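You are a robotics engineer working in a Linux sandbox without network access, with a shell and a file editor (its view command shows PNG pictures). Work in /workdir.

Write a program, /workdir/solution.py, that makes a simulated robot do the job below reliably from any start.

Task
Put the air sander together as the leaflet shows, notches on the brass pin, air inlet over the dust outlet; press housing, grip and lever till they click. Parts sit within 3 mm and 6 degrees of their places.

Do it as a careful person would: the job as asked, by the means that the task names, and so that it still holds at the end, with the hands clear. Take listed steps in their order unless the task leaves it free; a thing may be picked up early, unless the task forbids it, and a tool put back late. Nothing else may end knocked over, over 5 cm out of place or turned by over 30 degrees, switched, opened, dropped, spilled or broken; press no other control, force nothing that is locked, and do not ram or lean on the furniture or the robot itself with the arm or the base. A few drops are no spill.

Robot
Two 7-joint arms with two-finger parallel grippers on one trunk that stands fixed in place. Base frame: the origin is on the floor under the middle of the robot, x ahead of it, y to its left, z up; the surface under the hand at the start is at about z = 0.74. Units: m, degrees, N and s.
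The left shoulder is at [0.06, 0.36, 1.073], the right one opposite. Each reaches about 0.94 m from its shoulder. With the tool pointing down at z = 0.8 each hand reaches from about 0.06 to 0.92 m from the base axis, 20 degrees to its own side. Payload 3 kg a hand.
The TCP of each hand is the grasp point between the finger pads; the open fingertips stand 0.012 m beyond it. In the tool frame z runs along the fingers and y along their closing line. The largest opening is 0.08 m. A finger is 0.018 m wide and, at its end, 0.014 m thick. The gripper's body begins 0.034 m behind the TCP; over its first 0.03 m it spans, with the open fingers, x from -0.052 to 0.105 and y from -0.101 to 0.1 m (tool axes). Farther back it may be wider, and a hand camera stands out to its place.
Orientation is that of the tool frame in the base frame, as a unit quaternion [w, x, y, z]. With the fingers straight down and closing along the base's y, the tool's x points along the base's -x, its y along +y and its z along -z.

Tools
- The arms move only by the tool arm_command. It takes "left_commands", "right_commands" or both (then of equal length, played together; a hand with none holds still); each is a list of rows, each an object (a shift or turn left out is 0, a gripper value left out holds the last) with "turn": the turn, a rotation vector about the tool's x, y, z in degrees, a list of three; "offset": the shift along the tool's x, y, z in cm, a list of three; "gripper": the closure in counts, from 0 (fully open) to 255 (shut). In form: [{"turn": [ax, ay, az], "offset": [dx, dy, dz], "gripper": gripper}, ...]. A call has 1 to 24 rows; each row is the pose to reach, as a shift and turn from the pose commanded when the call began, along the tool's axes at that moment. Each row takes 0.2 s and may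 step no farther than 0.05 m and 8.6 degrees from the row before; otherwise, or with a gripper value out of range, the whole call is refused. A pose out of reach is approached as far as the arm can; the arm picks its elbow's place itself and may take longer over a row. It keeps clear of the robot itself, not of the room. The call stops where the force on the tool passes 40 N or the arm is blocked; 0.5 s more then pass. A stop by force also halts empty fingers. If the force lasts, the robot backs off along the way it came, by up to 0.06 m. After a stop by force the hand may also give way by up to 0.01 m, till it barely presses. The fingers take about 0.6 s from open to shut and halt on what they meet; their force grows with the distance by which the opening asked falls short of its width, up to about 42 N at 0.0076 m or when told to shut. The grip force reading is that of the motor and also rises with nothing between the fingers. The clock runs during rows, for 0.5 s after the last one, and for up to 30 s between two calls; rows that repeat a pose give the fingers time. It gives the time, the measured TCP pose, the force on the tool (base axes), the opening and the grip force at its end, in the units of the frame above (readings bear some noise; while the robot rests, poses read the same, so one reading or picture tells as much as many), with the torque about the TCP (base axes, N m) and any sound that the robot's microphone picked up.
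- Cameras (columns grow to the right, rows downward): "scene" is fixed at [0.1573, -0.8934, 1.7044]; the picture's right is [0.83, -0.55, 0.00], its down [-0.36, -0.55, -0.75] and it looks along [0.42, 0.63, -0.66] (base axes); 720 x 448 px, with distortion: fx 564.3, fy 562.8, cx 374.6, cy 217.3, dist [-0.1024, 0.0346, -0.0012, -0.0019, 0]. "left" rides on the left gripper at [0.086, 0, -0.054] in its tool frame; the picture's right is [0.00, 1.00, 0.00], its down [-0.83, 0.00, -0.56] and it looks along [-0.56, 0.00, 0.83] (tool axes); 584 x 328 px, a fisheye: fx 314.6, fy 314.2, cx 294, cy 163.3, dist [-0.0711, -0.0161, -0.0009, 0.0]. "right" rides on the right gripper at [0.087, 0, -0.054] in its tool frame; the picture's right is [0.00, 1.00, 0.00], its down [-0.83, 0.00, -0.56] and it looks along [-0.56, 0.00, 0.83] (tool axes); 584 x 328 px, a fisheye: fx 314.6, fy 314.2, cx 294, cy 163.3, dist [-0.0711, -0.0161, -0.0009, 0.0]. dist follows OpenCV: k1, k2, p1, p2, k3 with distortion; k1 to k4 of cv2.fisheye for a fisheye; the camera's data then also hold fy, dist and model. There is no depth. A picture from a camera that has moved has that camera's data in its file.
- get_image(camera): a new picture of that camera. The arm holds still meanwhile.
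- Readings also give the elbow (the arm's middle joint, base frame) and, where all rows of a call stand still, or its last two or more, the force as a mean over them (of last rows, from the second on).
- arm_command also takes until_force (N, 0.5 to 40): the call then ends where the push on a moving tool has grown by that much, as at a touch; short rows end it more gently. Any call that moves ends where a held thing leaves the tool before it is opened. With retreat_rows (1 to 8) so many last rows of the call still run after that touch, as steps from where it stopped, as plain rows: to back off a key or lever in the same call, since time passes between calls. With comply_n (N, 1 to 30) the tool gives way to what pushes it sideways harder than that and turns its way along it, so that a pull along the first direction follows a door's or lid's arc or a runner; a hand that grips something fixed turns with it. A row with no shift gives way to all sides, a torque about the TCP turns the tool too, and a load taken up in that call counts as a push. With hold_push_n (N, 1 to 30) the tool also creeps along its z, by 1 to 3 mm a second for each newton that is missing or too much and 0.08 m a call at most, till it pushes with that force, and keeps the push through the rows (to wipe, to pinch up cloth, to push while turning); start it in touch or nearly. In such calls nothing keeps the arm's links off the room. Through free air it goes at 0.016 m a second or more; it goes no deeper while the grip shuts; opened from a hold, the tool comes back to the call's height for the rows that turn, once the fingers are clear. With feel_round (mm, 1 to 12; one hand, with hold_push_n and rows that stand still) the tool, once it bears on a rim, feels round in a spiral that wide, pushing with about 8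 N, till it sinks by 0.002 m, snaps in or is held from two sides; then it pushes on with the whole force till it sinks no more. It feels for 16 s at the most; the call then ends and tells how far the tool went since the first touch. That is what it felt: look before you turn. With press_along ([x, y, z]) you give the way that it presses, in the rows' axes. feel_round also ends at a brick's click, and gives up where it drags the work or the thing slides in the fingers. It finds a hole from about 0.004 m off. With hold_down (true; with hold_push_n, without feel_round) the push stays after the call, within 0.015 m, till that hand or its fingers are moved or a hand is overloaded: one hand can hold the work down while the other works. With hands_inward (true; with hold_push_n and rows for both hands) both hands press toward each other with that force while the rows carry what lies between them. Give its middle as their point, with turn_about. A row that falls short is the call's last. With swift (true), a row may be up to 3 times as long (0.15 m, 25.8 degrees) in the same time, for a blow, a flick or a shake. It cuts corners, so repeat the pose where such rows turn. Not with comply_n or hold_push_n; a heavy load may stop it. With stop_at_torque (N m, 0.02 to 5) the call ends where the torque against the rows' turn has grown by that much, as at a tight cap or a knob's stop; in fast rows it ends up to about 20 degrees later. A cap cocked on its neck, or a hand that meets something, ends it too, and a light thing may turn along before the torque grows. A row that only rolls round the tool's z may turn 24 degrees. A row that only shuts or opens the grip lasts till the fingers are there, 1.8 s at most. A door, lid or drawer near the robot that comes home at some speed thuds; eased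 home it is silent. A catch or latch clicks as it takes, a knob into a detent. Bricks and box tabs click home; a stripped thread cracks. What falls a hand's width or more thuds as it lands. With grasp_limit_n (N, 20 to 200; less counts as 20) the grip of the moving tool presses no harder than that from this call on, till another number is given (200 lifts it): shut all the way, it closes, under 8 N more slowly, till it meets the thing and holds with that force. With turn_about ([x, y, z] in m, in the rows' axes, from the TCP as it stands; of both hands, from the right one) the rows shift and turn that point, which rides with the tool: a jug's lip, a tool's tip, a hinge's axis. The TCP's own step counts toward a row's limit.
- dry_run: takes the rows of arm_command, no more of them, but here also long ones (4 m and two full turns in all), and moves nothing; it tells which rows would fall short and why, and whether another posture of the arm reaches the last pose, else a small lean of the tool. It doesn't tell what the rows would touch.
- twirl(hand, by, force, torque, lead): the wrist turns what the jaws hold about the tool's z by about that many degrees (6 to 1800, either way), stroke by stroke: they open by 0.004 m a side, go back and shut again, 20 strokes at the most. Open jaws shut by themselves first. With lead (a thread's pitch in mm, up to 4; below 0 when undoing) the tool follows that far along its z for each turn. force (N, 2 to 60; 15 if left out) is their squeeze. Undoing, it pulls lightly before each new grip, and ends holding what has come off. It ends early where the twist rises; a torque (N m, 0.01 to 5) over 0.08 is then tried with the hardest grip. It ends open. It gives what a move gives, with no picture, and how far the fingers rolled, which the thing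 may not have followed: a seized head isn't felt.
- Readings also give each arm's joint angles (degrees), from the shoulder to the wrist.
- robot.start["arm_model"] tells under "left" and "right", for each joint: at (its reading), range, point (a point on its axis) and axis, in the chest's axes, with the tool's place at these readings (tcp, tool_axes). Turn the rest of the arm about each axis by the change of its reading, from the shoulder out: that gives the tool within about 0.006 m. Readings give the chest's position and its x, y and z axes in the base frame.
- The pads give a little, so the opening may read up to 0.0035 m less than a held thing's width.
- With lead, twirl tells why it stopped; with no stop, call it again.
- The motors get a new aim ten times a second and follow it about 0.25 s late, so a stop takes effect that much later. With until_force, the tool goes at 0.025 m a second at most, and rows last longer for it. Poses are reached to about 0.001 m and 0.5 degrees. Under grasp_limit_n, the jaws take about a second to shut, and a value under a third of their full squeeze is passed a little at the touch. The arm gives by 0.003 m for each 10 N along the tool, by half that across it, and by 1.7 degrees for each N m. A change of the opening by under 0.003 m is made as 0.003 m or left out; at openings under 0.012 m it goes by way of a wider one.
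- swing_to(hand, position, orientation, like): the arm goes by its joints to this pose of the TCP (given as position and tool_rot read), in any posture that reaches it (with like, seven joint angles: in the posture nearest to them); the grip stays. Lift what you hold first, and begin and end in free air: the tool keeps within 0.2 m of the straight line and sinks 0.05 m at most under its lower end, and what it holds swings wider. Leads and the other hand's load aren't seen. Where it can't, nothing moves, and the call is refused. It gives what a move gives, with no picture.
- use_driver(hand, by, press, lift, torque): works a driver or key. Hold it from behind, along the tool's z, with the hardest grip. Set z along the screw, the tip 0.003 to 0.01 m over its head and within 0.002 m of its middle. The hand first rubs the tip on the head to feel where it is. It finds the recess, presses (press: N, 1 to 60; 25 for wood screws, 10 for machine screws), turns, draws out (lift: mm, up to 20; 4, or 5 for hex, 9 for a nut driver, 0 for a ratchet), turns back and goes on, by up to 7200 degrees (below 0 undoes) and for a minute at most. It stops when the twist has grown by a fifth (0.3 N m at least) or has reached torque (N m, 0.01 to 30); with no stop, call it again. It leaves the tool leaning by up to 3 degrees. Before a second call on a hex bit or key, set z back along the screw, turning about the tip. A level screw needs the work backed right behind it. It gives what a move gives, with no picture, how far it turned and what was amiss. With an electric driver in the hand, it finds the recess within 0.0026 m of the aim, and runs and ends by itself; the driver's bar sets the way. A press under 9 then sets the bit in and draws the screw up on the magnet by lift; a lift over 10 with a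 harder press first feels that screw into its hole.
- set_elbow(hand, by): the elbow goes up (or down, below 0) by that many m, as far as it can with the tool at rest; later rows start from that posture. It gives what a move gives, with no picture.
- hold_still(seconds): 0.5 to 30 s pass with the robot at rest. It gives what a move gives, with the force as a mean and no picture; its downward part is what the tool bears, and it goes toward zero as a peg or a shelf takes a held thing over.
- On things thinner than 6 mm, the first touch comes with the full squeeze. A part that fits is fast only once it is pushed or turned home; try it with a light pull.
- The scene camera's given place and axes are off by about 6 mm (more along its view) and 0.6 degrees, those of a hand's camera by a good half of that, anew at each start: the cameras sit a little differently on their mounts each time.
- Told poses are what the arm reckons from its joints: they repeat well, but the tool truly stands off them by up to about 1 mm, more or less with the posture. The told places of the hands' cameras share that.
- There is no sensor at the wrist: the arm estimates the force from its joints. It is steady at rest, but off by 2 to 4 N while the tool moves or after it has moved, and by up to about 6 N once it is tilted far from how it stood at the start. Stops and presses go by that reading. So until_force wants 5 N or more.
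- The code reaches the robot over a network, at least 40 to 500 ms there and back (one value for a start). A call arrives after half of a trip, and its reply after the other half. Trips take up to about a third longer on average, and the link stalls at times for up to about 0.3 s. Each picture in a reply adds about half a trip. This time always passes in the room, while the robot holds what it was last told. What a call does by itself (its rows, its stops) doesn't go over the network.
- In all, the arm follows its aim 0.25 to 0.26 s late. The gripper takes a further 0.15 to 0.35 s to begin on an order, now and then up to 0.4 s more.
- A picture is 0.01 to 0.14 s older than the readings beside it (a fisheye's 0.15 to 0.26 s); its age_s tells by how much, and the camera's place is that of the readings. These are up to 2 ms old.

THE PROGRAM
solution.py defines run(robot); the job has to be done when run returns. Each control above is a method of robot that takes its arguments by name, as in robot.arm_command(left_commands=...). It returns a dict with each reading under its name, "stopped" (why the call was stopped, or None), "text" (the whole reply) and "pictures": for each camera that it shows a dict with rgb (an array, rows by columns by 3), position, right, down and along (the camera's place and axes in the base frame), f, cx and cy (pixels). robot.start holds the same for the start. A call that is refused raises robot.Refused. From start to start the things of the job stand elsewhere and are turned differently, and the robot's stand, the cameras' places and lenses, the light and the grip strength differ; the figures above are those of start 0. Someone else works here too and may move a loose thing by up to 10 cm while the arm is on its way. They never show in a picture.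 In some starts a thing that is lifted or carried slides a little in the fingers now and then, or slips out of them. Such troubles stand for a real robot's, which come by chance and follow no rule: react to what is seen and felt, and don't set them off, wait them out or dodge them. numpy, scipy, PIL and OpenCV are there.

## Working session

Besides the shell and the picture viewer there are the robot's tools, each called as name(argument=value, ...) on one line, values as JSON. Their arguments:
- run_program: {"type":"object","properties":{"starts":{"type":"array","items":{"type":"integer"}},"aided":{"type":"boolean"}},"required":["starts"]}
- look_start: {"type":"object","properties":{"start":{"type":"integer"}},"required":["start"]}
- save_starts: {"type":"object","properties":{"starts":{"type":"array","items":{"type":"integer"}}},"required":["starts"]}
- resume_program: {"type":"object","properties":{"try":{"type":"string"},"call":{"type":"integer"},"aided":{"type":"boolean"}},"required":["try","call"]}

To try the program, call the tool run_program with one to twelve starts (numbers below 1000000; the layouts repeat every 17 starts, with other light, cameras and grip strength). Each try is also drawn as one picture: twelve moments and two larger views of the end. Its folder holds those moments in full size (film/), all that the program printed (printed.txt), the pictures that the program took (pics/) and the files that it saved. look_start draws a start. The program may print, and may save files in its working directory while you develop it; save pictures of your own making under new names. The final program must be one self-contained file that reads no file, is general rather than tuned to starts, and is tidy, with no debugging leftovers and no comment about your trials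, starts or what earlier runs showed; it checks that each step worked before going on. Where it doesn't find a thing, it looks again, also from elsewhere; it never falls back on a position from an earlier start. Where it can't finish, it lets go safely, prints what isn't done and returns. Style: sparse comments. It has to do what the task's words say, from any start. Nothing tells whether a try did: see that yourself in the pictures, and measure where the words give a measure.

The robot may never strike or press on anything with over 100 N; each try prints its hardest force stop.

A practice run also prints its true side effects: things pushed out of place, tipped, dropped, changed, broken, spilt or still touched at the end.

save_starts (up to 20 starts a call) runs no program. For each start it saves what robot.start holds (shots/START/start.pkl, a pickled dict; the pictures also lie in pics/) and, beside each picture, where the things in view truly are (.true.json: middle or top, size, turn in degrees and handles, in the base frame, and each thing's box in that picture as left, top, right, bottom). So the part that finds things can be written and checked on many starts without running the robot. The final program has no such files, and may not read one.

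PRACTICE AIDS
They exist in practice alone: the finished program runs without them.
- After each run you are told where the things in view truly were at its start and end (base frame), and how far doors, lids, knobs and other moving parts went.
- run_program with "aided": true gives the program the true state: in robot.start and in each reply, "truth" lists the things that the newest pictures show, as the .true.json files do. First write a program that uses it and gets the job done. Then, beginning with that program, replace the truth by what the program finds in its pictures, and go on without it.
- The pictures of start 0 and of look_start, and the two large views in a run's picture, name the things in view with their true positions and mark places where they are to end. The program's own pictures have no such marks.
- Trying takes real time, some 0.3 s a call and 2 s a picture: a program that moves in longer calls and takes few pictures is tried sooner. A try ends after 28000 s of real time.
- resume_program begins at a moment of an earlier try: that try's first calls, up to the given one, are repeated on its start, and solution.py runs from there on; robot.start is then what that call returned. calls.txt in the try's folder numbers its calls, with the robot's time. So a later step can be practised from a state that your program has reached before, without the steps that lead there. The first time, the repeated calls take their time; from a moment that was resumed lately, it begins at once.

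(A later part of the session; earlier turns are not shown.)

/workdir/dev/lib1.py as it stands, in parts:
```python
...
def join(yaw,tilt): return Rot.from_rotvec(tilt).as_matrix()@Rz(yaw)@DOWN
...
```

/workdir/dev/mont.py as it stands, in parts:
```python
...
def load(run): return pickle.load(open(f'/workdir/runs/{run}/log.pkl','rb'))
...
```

```bash
cd /workdir/dev; cat m2_view.py
```

```text
# ---------------------------------------------------------------- pictures

MOUNT = DOWN @ shift(0.0865, 0, -0.054) @ turn(90, 0, -34.2)
MAT = np.array([98.0, 142.0, 114.0])


def finger_solids(opening):
    """Convex pieces of both fingers in the hand's frame."""
    solids = []
    for side in (-1, 1):
        inner = opening / 2 / MM
        tip = block((-9, 9), side * (inner + np.array([0, 16])), (8, -12))
        root = block((-11, 11), side * (inner + np.array([14, 36])), (34,))
        solids += [tip, np.vstack([tip[0::2], root])]
    return solids


def colour_classes(image):
    soft = cv2.GaussianBlur(image, (0, 0), 0.7) + 8
    red, blue = np.log(soft[..., 0] / soft[..., 1]), np.log(soft[..., 2] / soft[..., 1])
    light = soft.mean(2) - 8
    classes = {
        'mat': (np.abs(red + 0.37) < 0.16) & (np.abs(blue + 0.23) < 0.13) & (light > 52),
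        'yellow': (blue < -0.6) & (np.abs(red - 0.2) < 0.35) & (light > 42),
        'black': (light < 45) & (red > -0.2) & (blue > -0.15),
        'shade': (light < 48) & (red < -0.2) & (blue < -0.03),
        'grey': (np.abs(red) < 0.18) & (np.abs(blue) < 0.14) & (light > 45),
        'rim': (np.abs(red) < 0.26) & (np.abs(blue) < 0.16) & (light > 28),
        'cream': (np.abs(red - 0.04) < 0.17) & (blue < -0.04) & (blue > -0.35) & (light > 130),
        'white': (np.abs(red) < 0.2) & (np.abs(blue) < 0.18) & (light > 115),
        'wood': (np.abs(red - 0.25) < 0.17) & (np.abs(blue + 0.38) < 0.2) & (light > 50),
        'red': (red > 0.45) & (light > 25),
        'teal': (red < -0.66) & (np.abs(blue - 0.04) < 0.2),
        'blue': (red < -0.2) & (blue > 0.28),
    }
    return dict(classes, ground=classes['mat'] | classes['blue'], dull=classes['shade'] | classes['rim'],
                plain=~classes['white'] & ~classes['wood'])


class View:
    """A hand camera's picture, colour-balanced on the bench mat."""

    def __init__(self, picture, tcp, opening, mounting):
        self.lens = picture
        self.mounting = mounting
        self.opening = opening
        axes = np.stack([picture['right'], picture['down'], picture['along']], 1)
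        self.hand = frame(Rotation.from_matrix(axes).as_matrix() @ MOUNT[:3, :3].T, tcp)
        image = np.asarray(picture['rgb'], np.float32)
        r, g, b = cv2.blur(image, (5, 5))[::4, ::4].reshape(-1, 3).T
        mat = (g > 1.2 * r) & (g < 2.1 * r) & (g > 1.02 * b) & (g > 45)
        if mat.sum() > 200:
            image = image * (MAT / [np.median(c[mat]) for c in (r, g, b)]).astype(np.float32)
        self.image = image
        self.colours = colour_classes(image)
        self.clear = self.unhidden([carry(self.hand, s) for s in finger_solids(opening)])

    @property
    def camera(self):
        return self.hand @ MOUNT @ nudge(self.mounting)

    def pixels(self, rays):
        lens = self.lens
        radius = np.hypot(rays[..., 0], rays[..., 1]) + 1e-12
        angle = np.minimum(np.arctan2(radius, rays[..., 2]), 1.35)
        bent = angle * np.polyval([*lens['dist'][3::-1], 1.0], angle ** 2) / radius
        return np.stack([lens['f'] * bent * rays[..., 0] + lens['cx'],
                         lens['fy'] * bent * rays[..., 1] + lens['cy']], -1)

    def project(self, points):
        return self.pixels(carry(inverse(self.camera), points))

    def unhidden(self, solids, within=None):
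        """Mask of the pixels that none of these convex solids covers."""
        height, width = self.image.shape[:2]
        if within is None:
            rows, columns = np.mgrid[:height, :width]
            lit = np.hypot(columns - self.lens['cx'], rows - self.lens['cy']) < 0.92 * self.lens['f']
            within = np.pad(lit[3:-3, 3:-3], 3)
        covered = np.zeros((height, width), np.uint8)
        for solid in solids:
            hull = cv2.convexHull(np.round(self.project(solid)).astype(np.int32))
            cv2.fillConvexPoly(covered, hull, 1)
        return within & (cv2.dilate(covered, np.ones((5, 5), np.uint8)) == 0)

    def share(self, colour, points, hidden=()):
        """The share of these points that show a colour; not a number where most of them are out of sight."""
        pixels = self.project(points)
        seen = in_mask(self.unhidden(hidden, self.clear), pixels)
        return in_mask(self.colours[colour], pixels)[seen].mean() if seen.mean() > 0.6 else math.nan


def sample(image, pixels, how=cv2.INTER_LINEAR):
    grid = pixels.reshape(-1, pixels.shape[-2], 2).astype(np.float32)
    values = cv2.remap(image, grid[..., 0], grid[..., 1], how)
    return values.reshape(pixels.shape[:-1] + image.shape[2:])


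def in_mask(mask, pixels):
    return sample(mask.astype(np.uint8), pixels, cv2.INTER_NEAREST) > 0


# ---------------------------------------------------------------- model edges
# An edge sample is a row: point, tangent, outward direction, and a cue. The cue weighs
# red, green and blue so that it drops from the inside of the edge to the outside;
# its last entry is 1 where only the hue counts.

GREY = (1.0, -2.0, 1.0, 1)
RED = (0.5, -0.3, -0.2, 1)
YELLOW = (0.5, 0.0, -0.5, 1)
TEAL = (-0.7, -0.2, 0.9, 1)
BLUE = (-0.2, -0.8, 1.0, 1)
BRIGHT = (0.3, 0.4, 0.3, 0)
DARK = (-0.3, -0.4, -0.3, 0)
CREAM = (0.6, 0.2, 0.0, 0)
NOT_YELLOW = (-0.6, -0.4, 0.0, 0)
STEEL = (1.2, -0.9, 0.8, 0)
PALE = (0.0, 0.5, 0.4, 0)


def cue_value(colours, cues):
    level = 100 / (colours.mean(-1) + 25)
    return (colours * cues[..., :3]).sum(-1) * np.where(cues[..., 3] > 0, level, 1)


def edge_rows(points, tangents, outward, cue):
    return np.hstack([points, *(np.broadcast_to(a, (len(points), np.shape(a)[-1])) for a in (tangents, outward, cue))])


def circle_edge(radius, z, cue, x=0.0, inward=False, count=72):
    outward = ring(1 / MM, 0, count)
    return edge_rows(ring(radius, z, count, x), np.cross(UP, outward), -outward if inward else outward, cue)


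def line_edge(start, end, outward, cue, count):
    start, end = np.array(start) * MM, np.array(end) * MM
    points = start + (np.arange(count)[:, None] + 0.5) / count * (end - start)
    return edge_rows(points, unit(end - start), np.array(outward, float), cue)


def moved(pose, edges):
    rotation = pose[:3, :3].T
    return np.hstack([carry(pose, edges[:, :3]), edges[:, 3:6] @ rotation, edges[:, 6:9] @ rotation, edges[:, 9:]])


def placed(shape, pose):
    """A shape that lies in this pose within the frame."""
    return lambda eye: moved(pose, shape(carry(inverse(pose), eye)))


def outline(solids, eye, cue, spacing=1.5):
    """The silhouette of a union of convex solids, seen from the eye."""
    ahead = unit(np.vstack(solids).mean(0) - eye)
    across = unit(np.cross(ahead, [0.3, 0.5, 0.1]))
    axes = np.stack([across, np.cross(ahead, across)], 1)

    def flat(points):
        return (points - eye) @ axes / ((points - eye) @ ahead)[:, None]

    hulls = []
    for solid in solids:
        corners = solid[cv2.convexHull((flat(solid) * 1000).astype(np.float32), returnPoints=False)[:, 0]]
        side = unit(np.roll(flat(corners), -1, 0) - flat(corners))
        hulls.append((corners, flat(corners), np.stack([side[:, 1], -side[:, 0]], 1)))
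    rows = []
    for index, (corners, _, normals) in enumerate(hulls):
        sides = np.roll(corners, -1, 0) - corners
        counts = np.maximum(1, np.round(np.linalg.norm(sides, axis=1) / (spacing * MM))).astype(int)
        which = np.repeat(np.arange(len(corners)), counts)
        along = np.concatenate([(np.arange(n) + 0.5) / n for n in counts])
        points = corners[which] + along[:, None] * sides[which]
        keep = np.ones(len(points), bool)
        for other, (_, flat_corners, other_normals) in enumerate(hulls):
            if other != index:
                beyond = flat(points) + 0.008 * normals[which]
                keep &= ((beyond[:, None] - flat_corners) * other_normals).sum(2).max(1) > 0
        rows.append(edge_rows(points, unit(sides[which]), normals[which] @ axes.T, cue)[keep])
    return np.vstack(rows)


# ---------------------------------------------------------------- fitting a model to pictures

def lay_over(view, shape, pose, clear):
    """The model's visible edge samples with their pixels and pixel normals."""
    to_camera = inverse(view.camera) @ pose
    edges = shape(place_of(inverse(to_camera)))
    seen = moved(to_camera, edges)
    pixels = view.pixels(seen[:, :3])
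    tangents = unit(view.pixels(seen[:, :3] + 1e-4 * seen[:, 3:6]) - pixels)
    normals = np.stack([tangents[:, 1], -tangents[:, 0]], 1)
    normals *= np.sign(((view.pixels(seen[:, :3] + 1e-4 * seen[:, 6:9]) - pixels) * normals).sum(1))[:, None]
    keep = in_mask(clear, pixels) if len(pixels) else np.zeros(0, bool)
    return edges[keep], pixels[keep], normals[keep]


def trace(view, edges, pixels, normals, reach):
    """Finds each sample's edge along its normal; gives the found pixels and their weights."""
    steps = np.arange(-reach - 4, reach + 4.1, 0.5)
    line = pixels[:, None] + steps[:, None] * normals[:, None]
    tangents = normals[:, None, ::-1] * [1, -1]
    colours = sum(sample(view.image, line + k * tangents, cv2.INTER_CUBIC) for k in (-1.2, 0, 1.2)) / 3
    colours = np.maximum(colours, 0)

    def drop(values):
        return -2 * ndimage.gaussian_filter1d(values, 1.7, axis=1, order=1)

    rows = np.arange(len(pixels))
    cued = drop(cue_value(colours, edges[:, None, 9:]))
    best = 8 + (cued * (1 - 0.4 * (steps / reach) ** 2))[:, 8:-8].argmax(1)
    weights = np.clip((cued[rows, best] - 1.5) / 6, 0, 1)
    # The edge itself lies where the two sides' colours mix fastest.
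    smooth = ndimage.uniform_filter1d(colours, 3, axis=1)
    mixing = drop((colours * unit(smooth[rows, best - 5] - smooth[rows, best + 5])[:, None]).sum(2))
    for _ in range(3):
        here = mixing[rows, best]
        best = best + (mixing[rows, best + 1] > here) - (mixing[rows, best - 1] > here)
    before, peak, after = (mixing[rows, best + k] for k in (-1, 0, 1))
    offset = steps[best] + 0.25 * np.clip((before - after) / np.minimum(before - 2 * peak + after, -1e-6), -2, 2)
    return pixels + offset[:, None] * normals, weights


def solve(misses, start, sigma, weights, scale, rounds=4):
    """Robust Gauss-Newton on pixel misses, with a Gaussian pull of each parameter toward zero."""
    x = np.array(start, float)
    free = np.flatnonzero(sigma)
    pull = 1.0 / np.asarray(sigma, float)[free] ** 2
    for _ in range(rounds):
        miss = misses(x)
        slopes = np.stack([(misses(x + 1e-5 * np.eye(len(x))[k]) - miss) / 1e-5 for k in free], 1)
        weight = 0.25 * weights / (1 + (miss / scale) ** 2)
        normal = slopes.T @ (slopes * weight[:, None]) + np.diag(pull)
        x[free] -= np.linalg.solve(normal, slopes.T @ (weight * miss) + pull * x[free])
    return x


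def fit(shape, pose, views, sigma, reaches=(8, 5, 3, 2, 2), hidden=(), held=False):
    """Refines a pose (in the hand's frame if held); gives it and the share of its edges that are seen.

    sigma: how far it may be off along (mm) and about (degrees) its own axes; 0 fixes a value.
    """
    sigma = np.concatenate([np.array(sigma[:3]) * MM, np.radians(sigma[3:])])
    masks = [view.unhidden(hidden, view.clear) if len(hidden) else view.clear for view in views]
    anchors = [view.hand if held else np.eye(4) for view in views]
    x = np.zeros(6)
    for reach in reaches:
        marks = []
        for view, mask, anchor in zip(views, masks, anchors):
            edges, pixels, normals = lay_over(view, shape, anchor @ pose @ nudge(x), mask)
            if len(edges):
                marks.append((view, inverse(view.camera) @ anchor @ pose, edges[:, :3], normals,
                              *trace(view, edges, pixels, normals, reach)))
        if sum(len(mark[2]) for mark in marks) < 12:
            return pose, 0.0

        def misses(x):
            return np.concatenate([((view.pixels(carry(to_camera @ nudge(x), points)) - found) * normals).sum(1)
                                   for view, to_camera, points, normals, found, _ in marks])

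        weights = np.concatenate([mark[5] for mark in marks])
        x = solve(misses, x, sigma, weights, max(0.5, reach / 4))
    return pose @ nudge(x), float(np.mean((weights > 0.25) & (np.abs(misses(x)) < 1.2)))


def learn_edges(view, shape, held):
    """A held part's edges in the hand's frame, each set to where it shows in this view."""
    pose = view.hand @ held
    edges, pixels, normals = lay_over(view, shape, pose, view.clear)
    found, weights = trace(view, edges, pixels, normals, 2)
    off = ((found - pixels) * normals).sum(1)
    rate = ((view.project(carry(pose, edges[:, :3] + MM * edges[:, 6:9])) - pixels) * normals).sum(1)
    edges[:, :3] += (off / np.maximum(rate, 0.3) * MM)[:, None] * edges[:, 6:9]
    return moved(held, edges[(weights > 0.4) & (np.abs(off) < 2) & (rate > 0.3)])


def contrast(view, shape, pose, shifts=((0, 0, 0),), hidden=()):
    """How well the model's edges show when the pose is shifted by each of these (base axes)."""
    mask = view.unhidden(hidden, view.clear) if len(hidden) else view.clear
    edges, _, normals = lay_over(view, shape, pose, mask)
    if len(edges) < 3:
        return np.zeros(len(shifts))
    pixels = view.project(carry(pose, edges[:, :3]) + np.asarray(shifts, float)[:, None])
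    inside, outside = (cue_value(sample(view.image, pixels + k * normals), edges[:, 9:]) for k in (-1.5, 1.5))
    return np.tanh((inside - outside) / 25).mean(1)


def sweep(view, shape, pose, span, yaws=(0,), step=1.0, hidden=()):
    """The best of all poses within span mm of this one, turned by any of these yaws."""
    steps = np.arange(-span, span + step / 2, step) * MM
    shifts = np.array([[x, y, 0] for x in steps for y in steps])
    turned = [frame((turn(yaw) @ pose)[:3, :3], place_of(pose)) for yaw in yaws]
    scores = np.array([contrast(view, shape, candidate, shifts, hidden) for candidate in turned])
    which, where = np.unravel_index(scores.argmax(), scores.shape)
    return shift(*shifts[where]) @ turned[which]
```

```bash
cd /workdir/dev; cat m6_plan.py; sed -n 305,320p m7_job.py; cat tail_dev.py; cat t.sh ev.sh res.sh; ls /workdir/runs | tr '\n' ' '
```

```text
# ---------------------------------------------------------------- choosing grips

CRUISE = TABLE + 0.2

# The hand as boxes that are open upward (mm): back, front, half width and bottom. A finger's width counts from its pad.
FINGER = ((-10, 10, 16, -12), (-11, 11, 21, 8), (-12, 12, 28, 15))
BODY = ((-21, 21, 102, 35), (0, 53, 17, 44), (-106, 0, 13, 48), (-60, 80, 104, 104))
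BODY_CORNERS = np.vstack([block((back, front), (-side, side), (bottom,)) for back, front, side, bottom in BODY])

# Height of the TCP on the part, and the opening that is read while it is held (mm).
Hold = namedtuple('Hold', 'height width')
HOLDS = {
    'plate': Hold(15.5, 46.8), 'rotor': Hold(24, 32.9), 'cylinder': Hold(24, 47.4), 'vane': Hold(29.5, 2.1),
    'bearing': Hold(14.5, 22.4), 'housing': Hold(48, 57.2), 'grip': Hold(15, 54.5), 'lever': Hold(24.5, 20.5),
}

# A part's seat in the base's frame, and how far above it (mm) the part first engages, is let go,
# and may still stand once it is on.
Step = namedtuple('Step', 'name kind seat entry release proud')
STEPS = [
    Step('lower end plate', 'plate', shift(z=40 * MM), 57, 10.5, 2.5),
    Step('rotor', 'rotor', shift(z=50 * MM), 47, -1, 2.5),
    Step('cylinder', 'cylinder', shift(-0.2 * MM, 0, 50 * MM), 35.5, -1, 2.5),
    *(Step(f'vane {k + 1}', 'vane', turn(yaw) @ shift(radius * MM, 0, 50 * MM), 25.5, release, 19)
      for k, (yaw, radius, release) in enumerate(zip(SLOT_YAWS, (13, 13, 13, 12.5, 12.5), (11, 11, 11, 19, 19)))),
    Step('upper end plate', 'plate', shift(z=76 * MM), 21, -1, 2.5),
    Step('bearing', 'bearing', shift(z=86 * MM), 11, -1, 9.5),
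    Step('housing', 'housing', shift(z=40 * MM), 46, 3, 7),
    Step('palm grip', 'grip', shift(z=93 * MM), 12, -1, 9),
    Step('lever', 'lever', shift(49.3 * MM, 0, 100.5 * MM), 7.5, -1, 4.5),
]
TWO_FACED = ('grip', 'lever')
PRESSED = ('bearing', 'housing', 'grip', 'lever')
CARRIERS = {'vane': 'rotor', 'grip': 'housing', 'lever': 'housing'}

LEANS = [turn(0, 0, roll) @ turn(0, pitch) for pitch in range(-45, 46, 5) for roll in (0, 10, -10, 20, -20)]

# pick: the hand in the frame of the lying part; held: the part in the hand's frame; width and opening:
# the fingers' gap on the part and on the way to it (mm); twirl: the part's turn on its seat.
Grip = namedtuple('Grip', 'cost pick held width opening twirl', defaults=(0,))


def plain_grip(cost, hand, width, twirl=0):
    return Grip(cost, hand, inverse(hand), width, min(80.0, width + (26 if width < 5 or width > 50 else 21)), twirl)


def clearance(pose, opening, points, pinched=None):
    """The gap in mm between these points and the hand with all that is above it.

    For a pinch of the given width the fingers need hardly any gap, and what lies between them doesn't count.
    """
    x, y, z = carry(inverse(pose), points).T / MM
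    near = (np.abs(x) < 145) & (np.abs(y) < 145) & ((z > 0) | (np.abs(x) < 50))
    if not near.any():
        return 40.0
    x, y, z = x[near], np.abs(y[near]), z[near]
    back, front, side, bottom = np.vstack([np.add(FINGER, (0, 0, opening / 2, 0)), BODY]).T[..., None]
    beyond = np.array([np.maximum(back - x, x - front), y - side, bottom - z])
    gaps = np.sqrt((np.maximum(beyond, 0) ** 2).sum(0)) + np.minimum(beyond.max(0), 0)
    if pinched is not None:
        gaps[:3] = np.where(y < pinched / 2 + 2.6, 40, 4 * gaps[:3] + 8)
    return float(min(40, gaps.min()))


def headroom(pose, opening):
    """How far (mm) the hand may sink toward the bench: the fingertips may brush it, the body may not."""
    tips = pose[2, 3] / MM - np.abs(pose[2, :3]) @ (8, opening / 2 + 12, 12)
    return min(tips + 1, (BODY_CORNERS @ pose[2, :3] + pose[2, 3]).min() / MM - 4) - TABLE / MM


@lru_cache
def hand_skin(opening):
    fingers = [skin(block((back, front), side * (opening / 2 + np.array([0, width + 5])), (bottom, bottom + 20)), 7 * MM)
               for back, front, width, bottom in FINGER for side in (-1, 1)]
    body = [skin(block((back, front), (-side, side), (bottom, max(bottom + 5, 100))), 15 * MM)
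            for back, front, side, bottom in BODY]
    return np.vstack(fingers + body)


def crowding(gap):
    return math.inf if gap < 2 else (max(0, 22 - gap) / 8) ** 2 + (max(0, 8 - gap) / 1.5) ** 2


def grips_to_fit(step, pocketed=False):
    """Ways to take a part so that it can go straight to its seat."""
    kind, (height, width) = step.kind, HOLDS[step.kind]
    up = shift(z=height * MM)
    if kind == 'vane':
        # The fingers sit outward of the vane's middle to clear the shaft. A leaning hand tips the vane upright in it.
        pivot = shift(z=4.5 * MM)
        for flip, tip, twirl in itertools.product((0, 180), (0, 4, -4) if pocketed else (0, 4, -4, 8, -8), (0, 180)):
            hand = shift(3 * MM if twirl == 0 else -3 * MM) @ up
            grip = plain_grip((tip / 4) ** 2 + (twirl == 0), hand, width, twirl)
            yield grip._replace(pick=turn(flip) @ pivot @ turn(0, 0, tip) @ inverse(pivot) @ hand)
        return
    if kind == 'lever':
        hands = [(2 * (yaw == 0), shift(-4 * MM) @ up @ turn(yaw)) for yaw in (0, 180)]
    else:
        widest = {'plate': 60, 'cylinder': 60, 'housing': 40}.get(kind, 90)
        hands = [((abs(wrap(yaw, 180)) / 40) ** 2 * (widest < 90), up @ turn(yaw))
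                 for yaw in range(0, 360, 10) if abs(wrap(yaw, 180)) <= widest]
    twirls = {'rotor': SLOT_YAWS, 'bearing': range(0, 360, 45), 'grip': range(0, 360, 45)}.get(kind, (0,))
    for (cost, hand), twirl in itertools.product(hands, twirls):
        # The fingers have to pass beside the pin and the lever's socket.
        if kind not in ('rotor', 'grip') or abs(wrap(twirl + heading(hand), 180)) < 45:
            yield plain_grip(cost, hand, width, twirl)


def vane_pinches():
    """Ways to pinch a vane however it lies."""
    middle = middle_of('vane')
    flips = [middle @ turn(*angles) @ inverse(middle) for angles in ((0,), (180,), (0, 180), (0, 0, 180))]
    for order in itertools.permutations(range(3)):
        x, _, z = np.eye(3)[list(order)]
        length, width, depth = np.array([4.9, 1.4, 12.5])[list(order)]
        tips = middle @ frame(np.stack([x, np.cross(z, x), z], 1)) @ shift(z=max(1.5 * (depth > 2) - depth, depth - 8) * MM)
        stances = [(side * (length + back), 0, 1 + back / 3) for side in (-1, 1) for back in (0, 3)]
        stances += [(0, pitch, abs(pitch) / 7) for pitch in (0, 14, -14, 28, -28, 40)]
        for (along, pitch, cost), flip in itertools.product(stances, flips):
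            touch = tips @ shift(np.clip(along, 4 - length, length - 4) * MM * (order[0] == 2))
            hand = (tips @ shift(along * MM, 0, 3 * abs(math.sin(math.radians(pitch))) * MM) @ turn(0, pitch)
                    @ shift(-6 * np.sign(pitch) * MM, 0, 12 * MM))
            # Closing fingers turn a lying vane into line with them.
            for yaw in (0, 20, -20) if order[0] == 2 else (0,):
                yield Grip(cost + abs(yaw) / 8 + (order[1] == 2), flip @ touch @ turn(yaw) @ inverse(touch) @ hand,
                           inverse(hand), 2 * width - 0.7, 2 * width + 10)


def stand_pinches():
    """Ways to pinch one of the stand's pocket blocks by its ends."""
    for x, yaw, pitch in itertools.product(POCKET_XS[:3], (90, -90), (0, 10, -10, 20, -20)):
        hand = shift(x * MM, 0, (7.5 + 9 * abs(math.sin(math.radians(pitch)))) * MM) @ turn(yaw, pitch) @ shift(z=12 * MM)
        yield Grip(abs(x) / 8 + abs(pitch) / 7, hand, inverse(hand), 18.3, 26)


def pinch_lines(kind):
    """Frames whose y axes are lines along which a part can be pinched, with its width there and the TCP's distances (mm)."""
    depths, upward = (3, 7, 11), turn(0, 0, 90)
    if kind == 'lever':
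        return [*((shift(x * MM, 0, 17.5 * MM), width, depths) for x, width in ((-4, 20.5), (-27, 22.5), (-50, 24.3))),
                *((shift(x * MM, 0, 18 * MM) @ upward, 7.8, (3, 9, 15)) for x in (-27, -50)),
                (shift(-27 * MM, 0, 17 * MM) @ turn(90), 69.5, depths)]
    levels = (12, 26, 44) if kind == 'housing' else (7 if kind == 'grip' else HEIGHTS[kind] / 2,)
    lines = [(shift(z=z * MM) @ turn(yaw), HOLDS[kind].width, depths) for z in levels for yaw in range(0, 180, 15)]
    if kind == 'housing':
        lines += [(shift(49 * MM, 0, 38 * MM), 25.5, depths), (shift(49 * MM, 0, 58 * MM), 23.5, depths)]
    elif kind != 'grip':
        lines += [(middle_of(kind) @ upward, HEIGHTS[kind] - 0.7, HOLDS[kind].width / 2 + np.array([-5, 1]))]
    return lines


def pinches(kind, pose, exact=False):
    """Ways to take a part however it lies. Unless they are exact, the closing fingers may turn it into line with them."""
    if kind == 'vane':
        yield from vane_pinches()
        return
    stances = [(abs(pitch) / 10, turn(flip, pitch)) for flip in (0, 180) for pitch in (0, 12, -12, 24, -24, 36, -36)]
    to_part = inverse(pose)
    for line, width, depths in pinch_lines(kind):
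        x, y, z = (pose @ line)[:3, 1]
        middle, yaw, slope = shift(*place_of(pose @ line)), math.degrees(math.atan2(-x, y)), math.degrees(math.asin(0.9999 * z))
        if abs(slope) > 45:
            continue
        curved = width > 50 if kind == 'housing' else kind != 'lever' and abs(line[2, 1]) < 0.5
        skews = [(0, 0)]
        if not exact and not curved:
            skews += [(20, 0), (-20, 0)] + [(0, float(np.clip(slope, -22, 22)))] * (abs(slope) > 5)
        aligned = to_part @ middle @ turn(yaw, 0, slope)
        for off_yaw, off_roll in skews:
            skewed, skew = to_part @ middle @ turn(yaw + off_yaw, 0, slope - off_roll), math.hypot(off_yaw, off_roll)
            for (cost, stance), depth, play in itertools.product(stances, depths, (18,) if exact else (18, 8)):
                tail = stance @ shift(z=depth * MM)
                held, opening = inverse(aligned @ tail), min(80, width + play + 0.6 * skew + 4 * (kind == 'grip'))
                # On a curved side the pads have to reach well past the middle.
                if not (curved and depth > 7 and abs(held[2, 2]) < 0.7) and headroom(pose @ skewed @ tail, opening) > 0:
                    yield Grip(cost + abs(slope - off_roll) / 8 + skew / 5 + (depth - depths[0]) / 8 + 2 * (play < 18) + (width > 60),
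                               skewed @ tail, held, width, opening)


def misfit(kind, grip):
    """The cost of a part's own bulk coming near the hand."""
    if kind in ('vane', 'stand'):
        return 0
    return crowding(2 * clearance(inverse(grip.held), grip.opening, SKINS[kind], grip.width)) / 4


def setting_down(kind, held, opening):
    """A held part's pose as it is let go on the bench: upright if the hand can lean that far, or else as low as it will lie."""
    def lowered(hand):
        hand = shift(z=TABLE - lowest(kind, hand @ held)) @ hand
        fall = max(0.0, -headroom(hand, opening))
        pose = raised(hand, fall) @ held
        poise = slant(kind, pose) if slant(kind, pose) < 15 else 20 + 4 * ((pose @ middle_of(kind))[2, 3] - TABLE) / MM
        return poise + 3 * fall + lean(hand) / 10, shift(*-(pose @ middle_of(kind))[:2, 3]) @ pose

    return min(map(lowered, LEANS), key=lambda entry: entry[0])[1]


@lru_cache
def grips_to_take_over(kind):
    """Grips from which a vane can go to its slot, and another part be set down upright."""
    if kind == 'vane':
        grips = [grip for grip in grips_to_fit(STEPS[3]) if lean(grip.pick) < 1]
    else:
        grips = [grip._replace(cost=grip.cost + misfit(kind, grip)) for grip in pinches(kind, on_table(kind, (0, 0)), exact=True)]
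    ends = [np.eye(4), turned_over(kind)] if kind in REVERSIBLE else [np.eye(4)]
    return [grip._replace(pick=end @ grip.pick) for grip in grips for end in ends if grip.cost < 6]


def way_to_pass(kind, first, *costs):
    """The best grip for the other hand on a part that is held by this first one, with its cost."""
    giver = carry(inverse(first.held), hand_skin(first.width))
    return cheapest((grip for grip in grips_to_take_over(kind) if first.held[2, :3] @ grip.pick[:3, 2] < 0.1),
                    lambda grip: grip.cost, lambda grip: crowding(clearance(grip.pick, grip.opening, giver, grip.width) - 6),
                    *costs)


def rights_itself(kind, grip):
    """Whether a part can be set down upright from this grip. A vane never is, as it would hardly stand."""
    return kind != 'vane' and slant(kind, setting_down(kind, grip.held, grip.width + 24)) < 15


def righting_cost(kind, grip, known={}):
    key = kind, np.round(grip.held, 3).tobytes()
    if key not in known:
        known[key] = 0 if rights_itself(kind, grip) else 2 + way_to_pass(kind, grip)[1]
    return known[key]


def meeting_poses(left, right):
    """Poses in mid-air for a part in whose frame the two hands lie like this."""
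    across = unit(left[:3, 2] - right[:3, 2])
    ahead = unit(np.cross(across, left[:3, 2] + 0.1 * left[:3, 1] + 0.01 * left[:3, 0]))
    between = inverse(frame(np.stack([ahead, across, np.cross(ahead, across)], 1), place_of(left + right) / 2))
    return [shift(0.48, 0, TABLE + 0.3) @ turn(yaw, spin) @ between for yaw in (0, 20, -20) for spin in range(0, 360, 15)]
                if self.relocate(thing, views[-2:]):
                    located, thing.in_doubt = True, False
                    certain = kind == 'vane' or thing.askew or self.confirm(thing, view)
                elif not located and self.vacated(view, thing):
                    break
                else:
                    certain = len(views) > 2 and self.confirm(thing, view)
            if certain:
                break
        thing.in_doubt, thing.rough = False, thing.askew or not certain
        if not (certain or located):
            self.loose.remove(thing)
            self.duds.append(middle)
        return certain or located

    def follow_hunches(self, kind, views):


# ================= development wrapper
import pickle, time, os, traceback, sys, functools
np.set_printoptions(suppress=True, linewidth=200, precision=2)
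def show(p):
    import warnings;warnings.simplefilter('ignore')
    e=Rotation.from_matrix(p[:3,:3]).as_euler('ZYX',degrees=True)
    return f'[{p[0,3]*1e3:.2f} {p[1,3]*1e3:.2f} {p[2,3]*1e3:.2f} | {e[0]:.1f} {e[1]:.1f} {e[2]:.1f}]'
SPY=[None];JOB=[None];DEPTH=[];TRACE=[]
def note(*a):
    TRACE.append(f'{SPY[0].n:4d} '+' '*len(DEPTH)+' '.join(str(x) for x in a))
def brief(x):
    if isinstance(x,np.ndarray): return show(x) if x.shape==(4,4) else str(np.round(x*1e3).astype(int)) if x.size<8 else 'arr'
    if isinstance(x,Arm): return x.side
    if isinstance(x,Step): return x.name
    if isinstance(x,Thing): return x.kind+show(x.pose)
    if isinstance(x,Grip): return f'Grip({show(x.pick)} w{x.width:.0f}/{x.opening:.0f} c{x.cost:.1f} {x.twirl})'
    if isinstance(x,Load): return 'Load'+show(x.held)
    if isinstance(x,View): return f'view{getattr(x,"n","")}'
    if isinstance(x,float): return f'{x:.2f}'
    if isinstance(x,(tuple,list)): return '('+' '.join(brief(y) for y in x[:4])+')' if len(x)<5 else f'<{len(x)}>'
    if callable(x): return getattr(getattr(x,'func',x),'__name__','f')
    return str(x)[:40]
class Spy:
    def __init__(s,robot):
        s.r=robot;s.start=robot.start;s.Refused=robot.Refused;s.log=[];s.n=0;s.last={k:v for k,v in robot.start.items() if k not in('pictures','truth','arm_model')}
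    def __getattr__(s,name):
        f=getattr(s.r,name)
        def g(**k):
            try: o=f(**k)
            except s.Refused as e: note('  REFUSED',name,str(e)[:150]);raise
            s.n+=1;tag='/'.join(DEPTH[-2:])
            if name=='get_image':
                arm=[a for a in JOB[0].arms if a.side==k['camera']] if JOB[0] else []
                s.log.append(dict(kind='pic',n=s.n,tag=tag,cam=k['camera'],pic=o['pictures'][k['camera']],truth=o.get('truth'),state=s.last,mounting=arm[0].mounting if arm else np.zeros(6),dz=arm[0].height_error if arm else 0,
                                  base=JOB[0].base,stack=list(JOB[0].stack),load=(arm[0].load.kind,arm[0].load.held) if arm and arm[0].load else None,stand=JOB[0].stand,loose=[(t.kind,t.pose) for t in JOB[0].loose]))
            else:
                s.last={a:b for a,b in o.items() if a not in('pictures','truth')}
                s.log.append(dict(kind=name,n=s.n,tag=tag,args=k,reply=s.last))
                heard=re.findall(r'heard:[^\n]*',o['text'])
                if o['stopped'] or heard: note('  !',o['stopped'] or '',*heard)
            return o
        return g
    def save(s):
        pickle.dump(s.log,open('log.pkl','wb'));open('trace.txt','w').write('\n'.join(TRACE)+'\n')
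def traced(f,name,method,quiet=False):
    @functools.wraps(f)
    def g(*a,**k):
        args=' '.join(brief(x) for x in a[method:])
        if not quiet: note('>',name,args)
        DEPTH.append(name)
        try: r=f(*a,**k)
        except Exception as e:
            DEPTH.pop();note('X',name,repr(e));raise
        DEPTH.pop()
        if r is not None or quiet: note('=',name,args if quiet else '','->',brief(r))
        return r
    return g
for _c in (Bench,Job):
  for _n,_f in list(vars(_c).items()):
    if callable(_f) and _n not in('__init__','hardship','stack_solids','sander_solids','loose_solids','posts','lookalikes','on_stand','pockets','pocket_of','screened','move_stand','update_stand','index_of','confirm','align_rotor','on_axis','grasp','obstacles','park','cross','travel','views_of','on_sander','best_grip','persist','vacated','missing','letdowns','seat_of','way_to_take','empty_hands','suspect','map_bench','update','close_on','is_on','refit','locate_base'): setattr(_c,_n,traced(_f,_n,1))
Arm.lower=traced(Arm.lower,'lower',2,True)
_fit=fit
def fit(shape,pose,views,*a,**k):
    p,s=_fit(shape,pose,views,*a,**k)
    if sys._getframe(1).f_code.co_name not in('settle','locate','find_stand','<listcomp>') : note('  fit',brief(shape),brief(views[0]),'d',show(inverse(pose)@p),f'{s:.2f}')
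    return p,s
def _outer(f,name):
    def g(*a,**k):
        r=f(*a,**k)
        if sys._getframe(1).f_code.co_name not in('settle','detect','vacated','<genexpr>'): note('  ',name,brief(a[0]),'->',brief(r))
        return r
    return g
_hunches=hunches
def hunches(*a):
    r=_hunches(*a);note('  hunches',a[0],[np.round(x*1e3).astype(int).tolist() for x in r[:6]]);return r
settle=_outer(settle,'settle');find_notch=_outer(find_notch,'notch');locate=_outer(locate,'locate');in_slot=_outer(in_slot,'in_slot');vane_foot=_outer(vane_foot,'foot')
_look=Arm.look
def look(self):
    v=_look(self);v.n=SPY[0].n;return v
Arm.look=look
_init=Job.__init__
def init(self,robot):
    _init(self,robot);JOB[0]=self
Job.__init__=init
_run=run
def run(robot):
    SPY[0]=spy=Spy(robot)
    try: _run(spy)
    except Exception: print('CRASH',traceback.format_exc()[-500:])
    print('calls',spy.n,'clock',spy.last['clock']);spy.save()
#!/bin/bash
# t.sh RUN from to : compact trace
awk -v a=$2 -v b=$3 '$1>=a && $1<=b' /workdir/runs/$1/trace.txt | sed 's/the force on the tool changed by as much as was asked; the commanded pose now lies on the row.s line, as far along as the tool got/touch/; s/ 0\.0 0\.0\]/]/g; s/  */ /g' | grep -v "> aim_point\|= inspect\|= find\|> find\|> let_go\|= advance\|touch$" | cut -c1-${4:-130}
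#!/bin/bash
# ev.sh RUN from to [width]: events only
awk -v a=$2 -v b=$3 '$1>=a && $1<=b' /workdir/runs/$1/trace.txt | sed 's/the force on the tool changed by as much as was asked; the commanded pose now lies on the row.s line, as far along as the tool got/touch/; s/ 0\.0 0\.0\]/]/g; s/\.[0-9][0-9]* / /g; s/  */ /g' | grep "CHAOS\|locate\|> pick\|> put_aside\|> hand_over\|> survey\|> search\|X advance\|heard\|> draw\|> make_way\|= examine\|REFUSED\|= inspect -> False\|> press" | cut -c1-${4:-140}
#!/bin/bash
# res.sh RUN CALL 'python body of act(job)'
cd /workdir/dev
{ cat m1_geom.py m2_view.py m3_parts.py m4_find.py m5_arm.py m6_plan.py m7_job.py exr.py; echo "RUN,CALL='$1',$2"; echo "def act(job):"; echo "$3" | sed 's/^/    /'; cat tail_dev.py; } > /workdir/solution.py
python3 -m py_compile /workdir/solution.py; rm -rf /workdir/__pycache__
002_start1 003_start0 004_start0 005_start0 005_start3 005_start9 006_start3 007_start20 007_start3 009_start0 010_start0 011_start34 011_start35 011_start36 011_start37 011_start38 011_start39 011_start40 011_start41 011_start42 012_start43 012_start44 012_start45 012_start46 012_start47 012_start48 012_start49 012_start50 013_start0 013_start1 013_start2 013_start3 014_start1 015_start1 015_start10 015_start11 015_start12 015_start13 015_start2 015_start3 015_start4 015_start6 015_start7 015_start8 015_start9 016_start1 016_start2 016_start4 016_start5 017_start0 017_start10 017_start11 017_start12 017_start13 017_start14 017_start15 017_start3 017_start6 017_start7 017_start8 017_start9 018_start0 018_start10 018_start14 018_start6 019_start10 020_start11 020_start12 020_start13 020_start15 020_start16 020_start7 020_start8 020_start9 021_start0 022_start13 022_start15 022_start16 022_start7 023_start17 023_start18 023_start19 023_start20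 023_start21 023_start22 023_start23 023_start24 023_start25 023_start26 023_start27 023_start28 
```

```bash
cd /workdir/runs; for r in 017_* 018_* 020_* 022_* 023_*; do echo -n "$r: "; awk '/> insert/{k=$0} /= lower .*1.50 13/{ if (k ~ /housing/) printf "%s ", $NF}' $r/trace.txt; echo; done; grep -n "insert.*housing" 023_start20/trace.txt; cat /workdir/dev/ed.py; cat /workdir/dev/exr.py
```

```text
017_start0: -0.54 
017_start10: -0.18 
017_start11: 
017_start12: 
017_start13: 
017_start14: 
017_start15: 
017_start3: -0.34 
017_start6: 
017_start7: 0.04 
017_start8: 
017_start9: 
018_start0: -0.17 
018_start10: 
018_start14: 29.54 29.86 29.82 -0.58 
018_start6: 0.45 
020_start11: 0.07 
020_start12: 
020_start13: 
020_start15: 0.17 
020_start16: -0.12 
020_start7: 0.16 
020_start8: -0.63 
020_start9: 
022_start13: 
022_start15: 
022_start16: 
022_start7: 
023_start17: 0.32 
023_start18: 0.04 
023_start19: 0.10 
023_start20: 31.10 31.15 31.39 31.67 31.05 30.88 30.91 31.12 30.29 -0.32 
023_start21: 0.36 
023_start22: 0.74 -0.44 
023_start23: 0.16 
023_start24: -0.22 
023_start25: -0.10 
023_start26: -0.39 
023_start27: -0.40 
023_start28: -0.50 
422: 613  > insert left housing 0
427: 617  X insert Dropped('the housing has slipped out of the fingers')
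474: 706  > insert right housing 0
511: 758  X insert Trouble('the housing does not go on')
534: 793  > insert right housing 0
class F:
    def __init__(s,name): s.name=name;s.s=open(name).read()
    def rep(s,a,b,new):
        i=s.s.index(a);j=s.s.index(b,i+1) if b else len(s.s);s.s=s.s[:i]+new+s.s[j:];return s
    def sub(s,old,new):
        assert s.s.count(old)==1,(s.s.count(old),old);s.s=s.s.replace(old,new);return s
    def __enter__(s): return s
    def __exit__(s,t,*a):
        if t is None: open(s.name,'w').write(s.s)

def restore(robot):
    L=pickle.load(open(f'/workdir/runs/{RUN}/log.pkl','rb'));P=[l for l in L if l['kind']=='pic']
    robot.n=CALL;job=Job(robot);last=[l for l in P if l['n']<=CALL][-1]
    for arm in job.arms:
        l=[l for l in P if l['cam']==arm.side and l['dz']][-1];arm.mounting[:]=l['mounting'];arm.set_height_error(l['dz'])
        robot.log.append(dict(l,n=0,tag='old'))
    job.base,job.stack,job.stand=last['base'],list(last['stack']),last['stand']
    S=[l for l in P if l['tag']=='prepare/survey'];robot.log+=S
    A={a.side:a for a in job.arms}
    V=[View(l['pic'],np.array(l['state'][l['cam']+'_position']),l['state'][l['cam']+'_opening'],A[l['cam']].mounting) for l in S]
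    first=[l for l in P if l['n']>S[-1]['n'] and l['loose']][0];robot.log.append(first)
    job.loose=[Thing(k,p) for k,p in first['loose']];job.map_bench(V);job.surveys=1
    job.loose=[Thing(k,p) for k,p in last['loose']]
    return job

def finish(job,upto=99):
    try:
        for step in STEPS[len(job.stack):upto]: job.persist(partial(job.advance, step), 20)
    except Trouble as trouble: print(trouble)
    print('stack',len(job.stack))

def run(robot):
    job=restore(robot);act(job)
```

```bash
cd /workdir/dev; cat > hj.py <<'EOF'
import pickle,sys,numpy as np
np.set_printoptions(suppress=True,precision=2,linewidth=200)
run,a,b=sys.argv[1],int(sys.argv[2]),int(sys.argv[3])
L=pickle.load(open(f'../runs/{run}/log.pkl','rb'))
for l in L:
    if not a<=l['n']<=b: continue
    if l['kind']=='pic':
        T=l['truth'] or []
        for t in T:
            if any(w in t['name'] for w in ('housing','base','cylinder','plate')): print('   ',l['n'],{k:(np.round(np.array(v)*1e3,1).tolist() if k in('middle','top','position') else v) for k,v in t.items() if k in ('name','middle','top','position','turn','tilt','yaw')})
    elif l['kind']=='arm_command':
        side='left' if 'left_commands' in l['args'] else 'right';r=l['reply']
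        if 'until_force' in l['args']: print(l['n'],side,np.array(r[side+'_position'])*1e3,np.array(r[side+'_force']),np.array(r[side+'_ft_torque']),np.round(r[side+'_tool_rot'],4).tolist(),(r['stopped'] or '')[:20])
EOF
python3 hj.py 023_start20 706 730 | cut -c1-220; ./t.sh 023_start20 700 830 | head -70
```

```text
    711 {'name': 'sander base', 'yaw': -49.0, 'tilt': 0}
    711 {'name': 'end plate', 'yaw': -49.0, 'tilt': 0}
    711 {'name': 'end plate', 'yaw': -47.0, 'tilt': 0}
    711 {'name': 'motor cylinder', 'yaw': -40.0, 'tilt': 0}
    711 {'name': 'sander housing', 'yaw': -49.0, 'tilt': 0}
718 right [498.8 107.3 863.2] [ 0.1 -1.4 -1. ] [ 0.14 -0.26  0.16] [-0.001, 0.908, -0.419, 0.001] stopped in row 16 (r
    721 {'name': 'sander base', 'yaw': -49.0, 'tilt': 0}
    721 {'name': 'end plate', 'yaw': -49.0, 'tilt': 0}
    721 {'name': 'end plate', 'yaw': -47.0, 'tilt': 0}
    721 {'name': 'motor cylinder', 'yaw': -40.0, 'tilt': 0}
    721 {'name': 'sander housing', 'yaw': -49.0, 'tilt': 1}
727 right [498.4 107.2 863.2] [ 1.3 -0.7 -0.8] [ 0.15 -0.25  0.16] [0.0, 0.91, -0.415, 0.003] stopped in row 16 (r
    730 {'name': 'sander base', 'yaw': -49.0, 'tilt': 0}
    730 {'name': 'end plate', 'yaw': -49.0, 'tilt': 0}
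    730 {'name': 'end plate', 'yaw': -47.0, 'tilt': 0}
    730 {'name': 'motor cylinder', 'yaw': -40.0, 'tilt': 0}
    730 {'name': 'sander housing', 'yaw': -49.0, 'tilt': 1}
 703 = lower 2.50 7 [ 0 0 1000] -> 0.11
 705 fit housing_edges view705 d [-0.36 -0.39 0.00 | 0.4] 0.72
 706 > insert right housing 0
 711 fit <lambda> view711 d [-0.03 -0.05 -0.20 | -0.0 0.3 -0.1] 0.95
 711 fit base_edges view711 d [-0.58 -0.15 0.00 | 0.0] 1.00
 711 = aim_point -> [497.83 106.83 780.00 | -49.1]
 718 = lower 1.50 13 -> 31.10
 721 fit <lambda> view721 d [-0.03 -0.02 0.05 | -0.0 -0.5 -0.1] 0.92
 721 fit base_edges view721 d [-0.14 0.10 0.00 | 0.0] 1.00
 721 = aim_point -> [497.81 107.00 780.00 | -49.1]
 727 = lower 1.50 13 -> 31.15
 730 fit <lambda> view730 d [-0.01 -0.02 0.04 | -0.0 -0.1 -0.0] 0.96
 730 fit base_edges view730 d [-0.47 -0.17 0.00 | 0.0] 1.00
 730 = aim_point -> [497.38 107.25 780.00 | -49.1]
 734 = lower 1.50 13 -> 31.39
 737 fit <lambda> view737 d [0.01 0.00 -0.03 | -0.0 -0.5 -0.0] 0.96
 737 fit base_edges view737 d [0.26 -0.00 0.00 | 0.1] 1.00
 737 = aim_point -> [497.54 107.05 780.00 | -49.0]
 742 = lower 1.50 13 -> 31.67
 745 fit <lambda> view745 d [-0.03 -0.01 -0.02 | -0.0 0.1 -0.0] 0.93
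 745 fit base_edges view745 d [0.29 0.26 0.00 | 0.0] 1.00
 745 = aim_point -> [497.92 107.00 780.00 | -49.0]
 750 = lower 1.50 13 -> 31.05
 753 fit <lambda> view753 d [-0.00 0.01 0.03 | 0.0 -0.3 -0.0] 0.93
 753 fit base_edges view753 d [-0.71 0.88 0.00 | 0.0] 1.00
 753 = aim_point -> [498.12 108.11 780.00 | -49.0]
 757 = lower 1.50 13 -> 30.88
 758 X insert Trouble('the housing does not go on')
 758 X advance Trouble('the housing does not go on')
 758 > put_aside right
 763 = lower 1.00 6 -> 5.05
 765 > advance housing
 765 > examine housing
 770 fit base_edges view770 d [1.01 -1.59 0.00 | -0.3] 1.00
 770 fit fitted_edges view770 d [-0.04 -0.01 -0.01 | -0.1 -0.0 0.0] 0.04
 774 fit base_edges view774 d [0.20 0.66 0.00 | 0.1] 1.00
 774 fit fitted_edges view774 d [0.06 0.02 -0.21 | 0.6 0.0 0.1] 0.09
 778 fit base_edges view778 d [-1.01 0.38 0.00 | 0.0] 1.00
 778 fit fitted_edges view778 d [0.37 -0.14 -2.65 | -2.0 0.2 0.0] 0.15
 778 > inspect housing[440.13 -123.27 740.00 | -89.9]
 783 settle housing -> ([440.55 -124.81 740.00 | -90.8] 0.80)
 783 > pick housing[440.55 -124.81 740.00 | -90.8] right Grip([0.00 0.00 48.00 | 180.0] w57/80 c0.0 0)
 787 settle housing -> ([440.50 -123.45 740.00 | -90.2] 0.60)
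 790 = lower 2.50 7 [ 0 0 1000] -> 0.31
 792 fit housing_edges view792 d [-0.25 -0.35 0.00 | 0.0 0.0 -0.0] 0.66
 793 > insert right housing 0
 798 fit <lambda> view798 d [-0.06 -0.01 -0.29 | 0.0 0.3 -0.1] 0.94
 798 fit base_edges view798 d [0.33 -0.62 0.00 | 0.0] 1.00
 798 = aim_point -> [497.59 106.95 780.00 | -49.2]
 802 = lower 1.50 13 -> 30.91
 805 fit <lambda> view805 d [-0.00 0.00 0.01 | 0.0 -0.2 -0.0] 0.94
 805 fit base_edges view805 d [-0.13 0.58 0.00 | 0.0] 1.00
 805 = aim_point -> [497.94 107.43 780.00 | -49.2]
 809 = lower 1.50 13 -> 31.12
 812 fit <lambda> view812 d [0.00 -0.01 -0.03 | -0.0 -0.0 -0.0] 0.92
 812 fit base_edges view812 d [0.12 -0.34 0.00 | 0.0] 1.00
 812 = aim_point -> [497.76 107.11 780.00 | -49.2]
 816 = lower 1.50 13 -> 30.29
 819 fit <lambda> view819 d [-0.07 0.00 -0.02 | -0.0 -1.1 0.0] 0.94
 819 fit base_edges view819 d [0.08 0.27 0.00 | 0.0] 1.00
 819 = aim_point -> [498.02 107.23 780.00 | -49.2]
 824 = lower 1.50 13 -> -0.32
 826 > advance housing
 826 > examine housing
 827 fit base_edges view827 d [0.04 -0.36 0.00 | -0.0] 1.00
 827 fit fitted_edges view827 d [-0.05 0.31 0.43 | 0.3 -0.2 0.2] 0.88
 827 = examine -> [497.97 107.21 780.43 | -49.0 -0.2 0.2]
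 827 > press housing
 829 = lower 1.50 6 -> 5.31
 830 ! stopped in row 12 (right hand): touch heard: snap
```

```bash
cd /workdir/dev; cat > cyl.py <<'EOF'
import pickle,sys,numpy as np
run=sys.argv[1]
L=pickle.load(open(f'../runs/{run}/log.pkl','rb'))
out=[];last=None
for l in L:
    if l['kind']!='pic' or not l['truth']: continue
    T={t['name']:t for t in l['truth']}
    if 'motor cylinder' in T and 'sander base' in T:
        c,b=T['motor cylinder'],T['sander base']
        if len(sys.argv)>2: print(c,b);break
        key=[k for k in c if k in('middle','centre','center','position','pos')][0]
        yaw=np.radians(b['yaw']);R=np.array([[np.cos(yaw),-np.sin(yaw)],[np.sin(yaw),np.cos(yaw)]])
        P=[t for t in l['truth'] if t['name']=='end plate' and abs(t[key][2]-0.785)<0.004]
        if not P or abs(c[key][2]-0.803)>0.004: continue
        d=(np.array(c[key][:2])-P[0][key][:2])@R*1e3
        dy=(c['yaw']-b['yaw']+180)%360-180
        s=(len(l['stack']),round(dy))
        if s!=last: out.append(f"{s[0]}:{s[1]}({d[0]:.1f},{d[1]:.1f})")
        last=s
print(run,' '.join(out))
EOF
python3 cyl.py 023_start20 x; for r in 023_start20 018_start14 023_start21 023_start22 023_start23 023_start24 023_start25 023_start26 017_start0 017_start3 017_start7 017_start10; do python3 cyl.py $r; done
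```

```text
{'name': 'motor cylinder', 'centre': [0.646, 0.044, 0.753], 'size': [0.048, 0.048, 0.026], 'yaw': 97.0, 'tilt': 0, 'foot_top_z': [0.74, 0.766]} {'name': 'sander base', 'centre': [0.507, 0.096, 0.788], 'size': [0.148, 0.125, 0.097], 'yaw': -49.0, 'tilt': 0, 'foot_top_z': [0.74, 0.837]}
023_start20 
023_start20 2:-1(0.1,-1.4) 3:-1(0.1,-1.4) 4:-1(0.1,-1.4) 5:-1(0.1,-1.4) 6:-1(0.1,-1.4) 7:-1(0.0,0.0) 8:-1(0.0,0.0) 8:9(-0.8,2.1) 9:9(-0.8,2.1) 10:9(-0.8,2.1) 10:8(-0.9,2.1) 10:7(-0.9,2.1) 10:4(-0.8,0.7)
018_start14 2:0(-0.2,1.0) 3:0(-0.2,1.0) 4:0(-0.2,1.0) 5:0(-0.2,1.0) 6:0(-0.2,1.0) 7:0(-0.2,1.0) 7:-3(0.2,-1.0) 8:-3(0.2,-1.0) 9:-3(-0.7,-1.2) 10:-3(-0.5,-2.2) 11:-3(-1.0,-0.2) 12:-3(-1.0,-0.2)
023_start21 2:3(-0.2,1.0) 3:3(-0.2,1.0) 4:3(-0.2,1.0) 5:3(-0.2,1.0) 6:3(-0.2,1.0) 7:3(-0.2,1.0) 8:3(-0.2,1.0) 9:3(-1.2,0.8) 10:3(-1.2,0.8) 11:3(0.0,0.0) 12:3(-1.2,0.8) 12:2(-1.2,0.8) 12:3(-1.2,0.8)
023_start22 2:0(0.9,-1.1) 3:0(0.9,-1.1) 4:0(0.9,-1.1) 5:0(0.9,-1.1) 6:0(0.9,-1.1) 7:0(0.9,-1.1) 8:0(-0.1,-1.0) 9:0(-0.1,-1.0) 10:0(-0.1,-1.0) 11:0(0.0,0.0) 12:0(0.0,0.0)
023_start23 2:0(1.0,-0.1) 3:0(1.0,-0.1) 4:0(1.0,-0.1) 5:0(1.0,-0.1) 6:0(1.0,-0.1) 7:0(1.0,-0.1) 8:0(1.0,-0.1) 9:0(1.0,-0.1) 10:0(0.0,0.0) 11:0(1.0,-0.1) 12:0(0.0,0.0)
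023_start24 2:0(-0.1,-1.0) 3:0(-0.1,-1.0) 4:0(-0.1,-1.0) 5:0(-0.1,-1.0) 6:0(-0.1,-1.0) 7:0(0.0,0.0) 8:0(0.0,0.0) 9:0(0.0,0.0) 10:0(-0.1,-1.0) 11:0(-0.1,-1.0) 12:0(-1.0,0.1) 12:1(0.0,0.0)
023_start25 2:0(0.0,0.0) 3:0(0.0,0.0) 4:0(0.0,0.0) 5:0(0.0,0.0) 6:0(0.0,0.0) 7:0(0.0,0.0) 8:0(-1.2,-0.7) 9:0(-1.2,-0.7) 10:0(-0.3,-1.0) 11:0(-1.2,-0.7) 12:0(-1.2,-0.7)
023_start26 8:-1(0.9,-1.1) 9:-1(0.9,-1.1) 10:-1(0.9,-1.1) 11:-1(0.0,0.0) 12:-1(0.0,0.0)
017_start0 2:0(0.2,-1.0) 3:0(0.2,-1.0) 4:0(0.2,-1.0) 5:0(0.2,-1.0) 6:0(0.2,-1.0) 7:0(0.2,-1.0) 8:0(0.2,-1.0) 8:1(0.8,1.1) 9:1(0.8,1.1) 10:1(0.8,1.1) 11:1(0.0,0.0) 12:1(0.0,0.0)
017_start3 2:0(0.0,0.0) 3:0(0.0,0.0) 4:0(0.0,0.0) 5:0(0.0,0.0) 6:0(0.0,0.0) 7:0(0.0,0.0) 8:0(0.0,0.0) 9:0(0.0,0.0) 10:0(0.0,0.0) 11:0(0.0,0.0) 12:0(-0.6,-0.8)
017_start7 2:0(-1.0,0.1) 3:0(-1.0,0.1) 4:0(-1.0,0.1) 5:0(-1.0,0.1) 6:0(-1.0,0.1) 7:0(-1.0,0.1) 8:0(-1.0,0.1) 9:0(0.0,0.0) 10:0(-1.0,0.1) 11:0(0.0,0.0)
017_start10 2:0(0.0,0.0) 3:0(0.0,0.0) 4:0(-1.0,0.3) 5:0(0.0,0.0) 6:0(0.0,0.0) 7:0(0.0,0.0) 8:0(0.0,0.0) 9:0(0.0,0.0) 10:0(0.0,0.0) 11:0(0.0,0.0) 11:1(0.0,0.0) 11:0(0.0,0.0)
```

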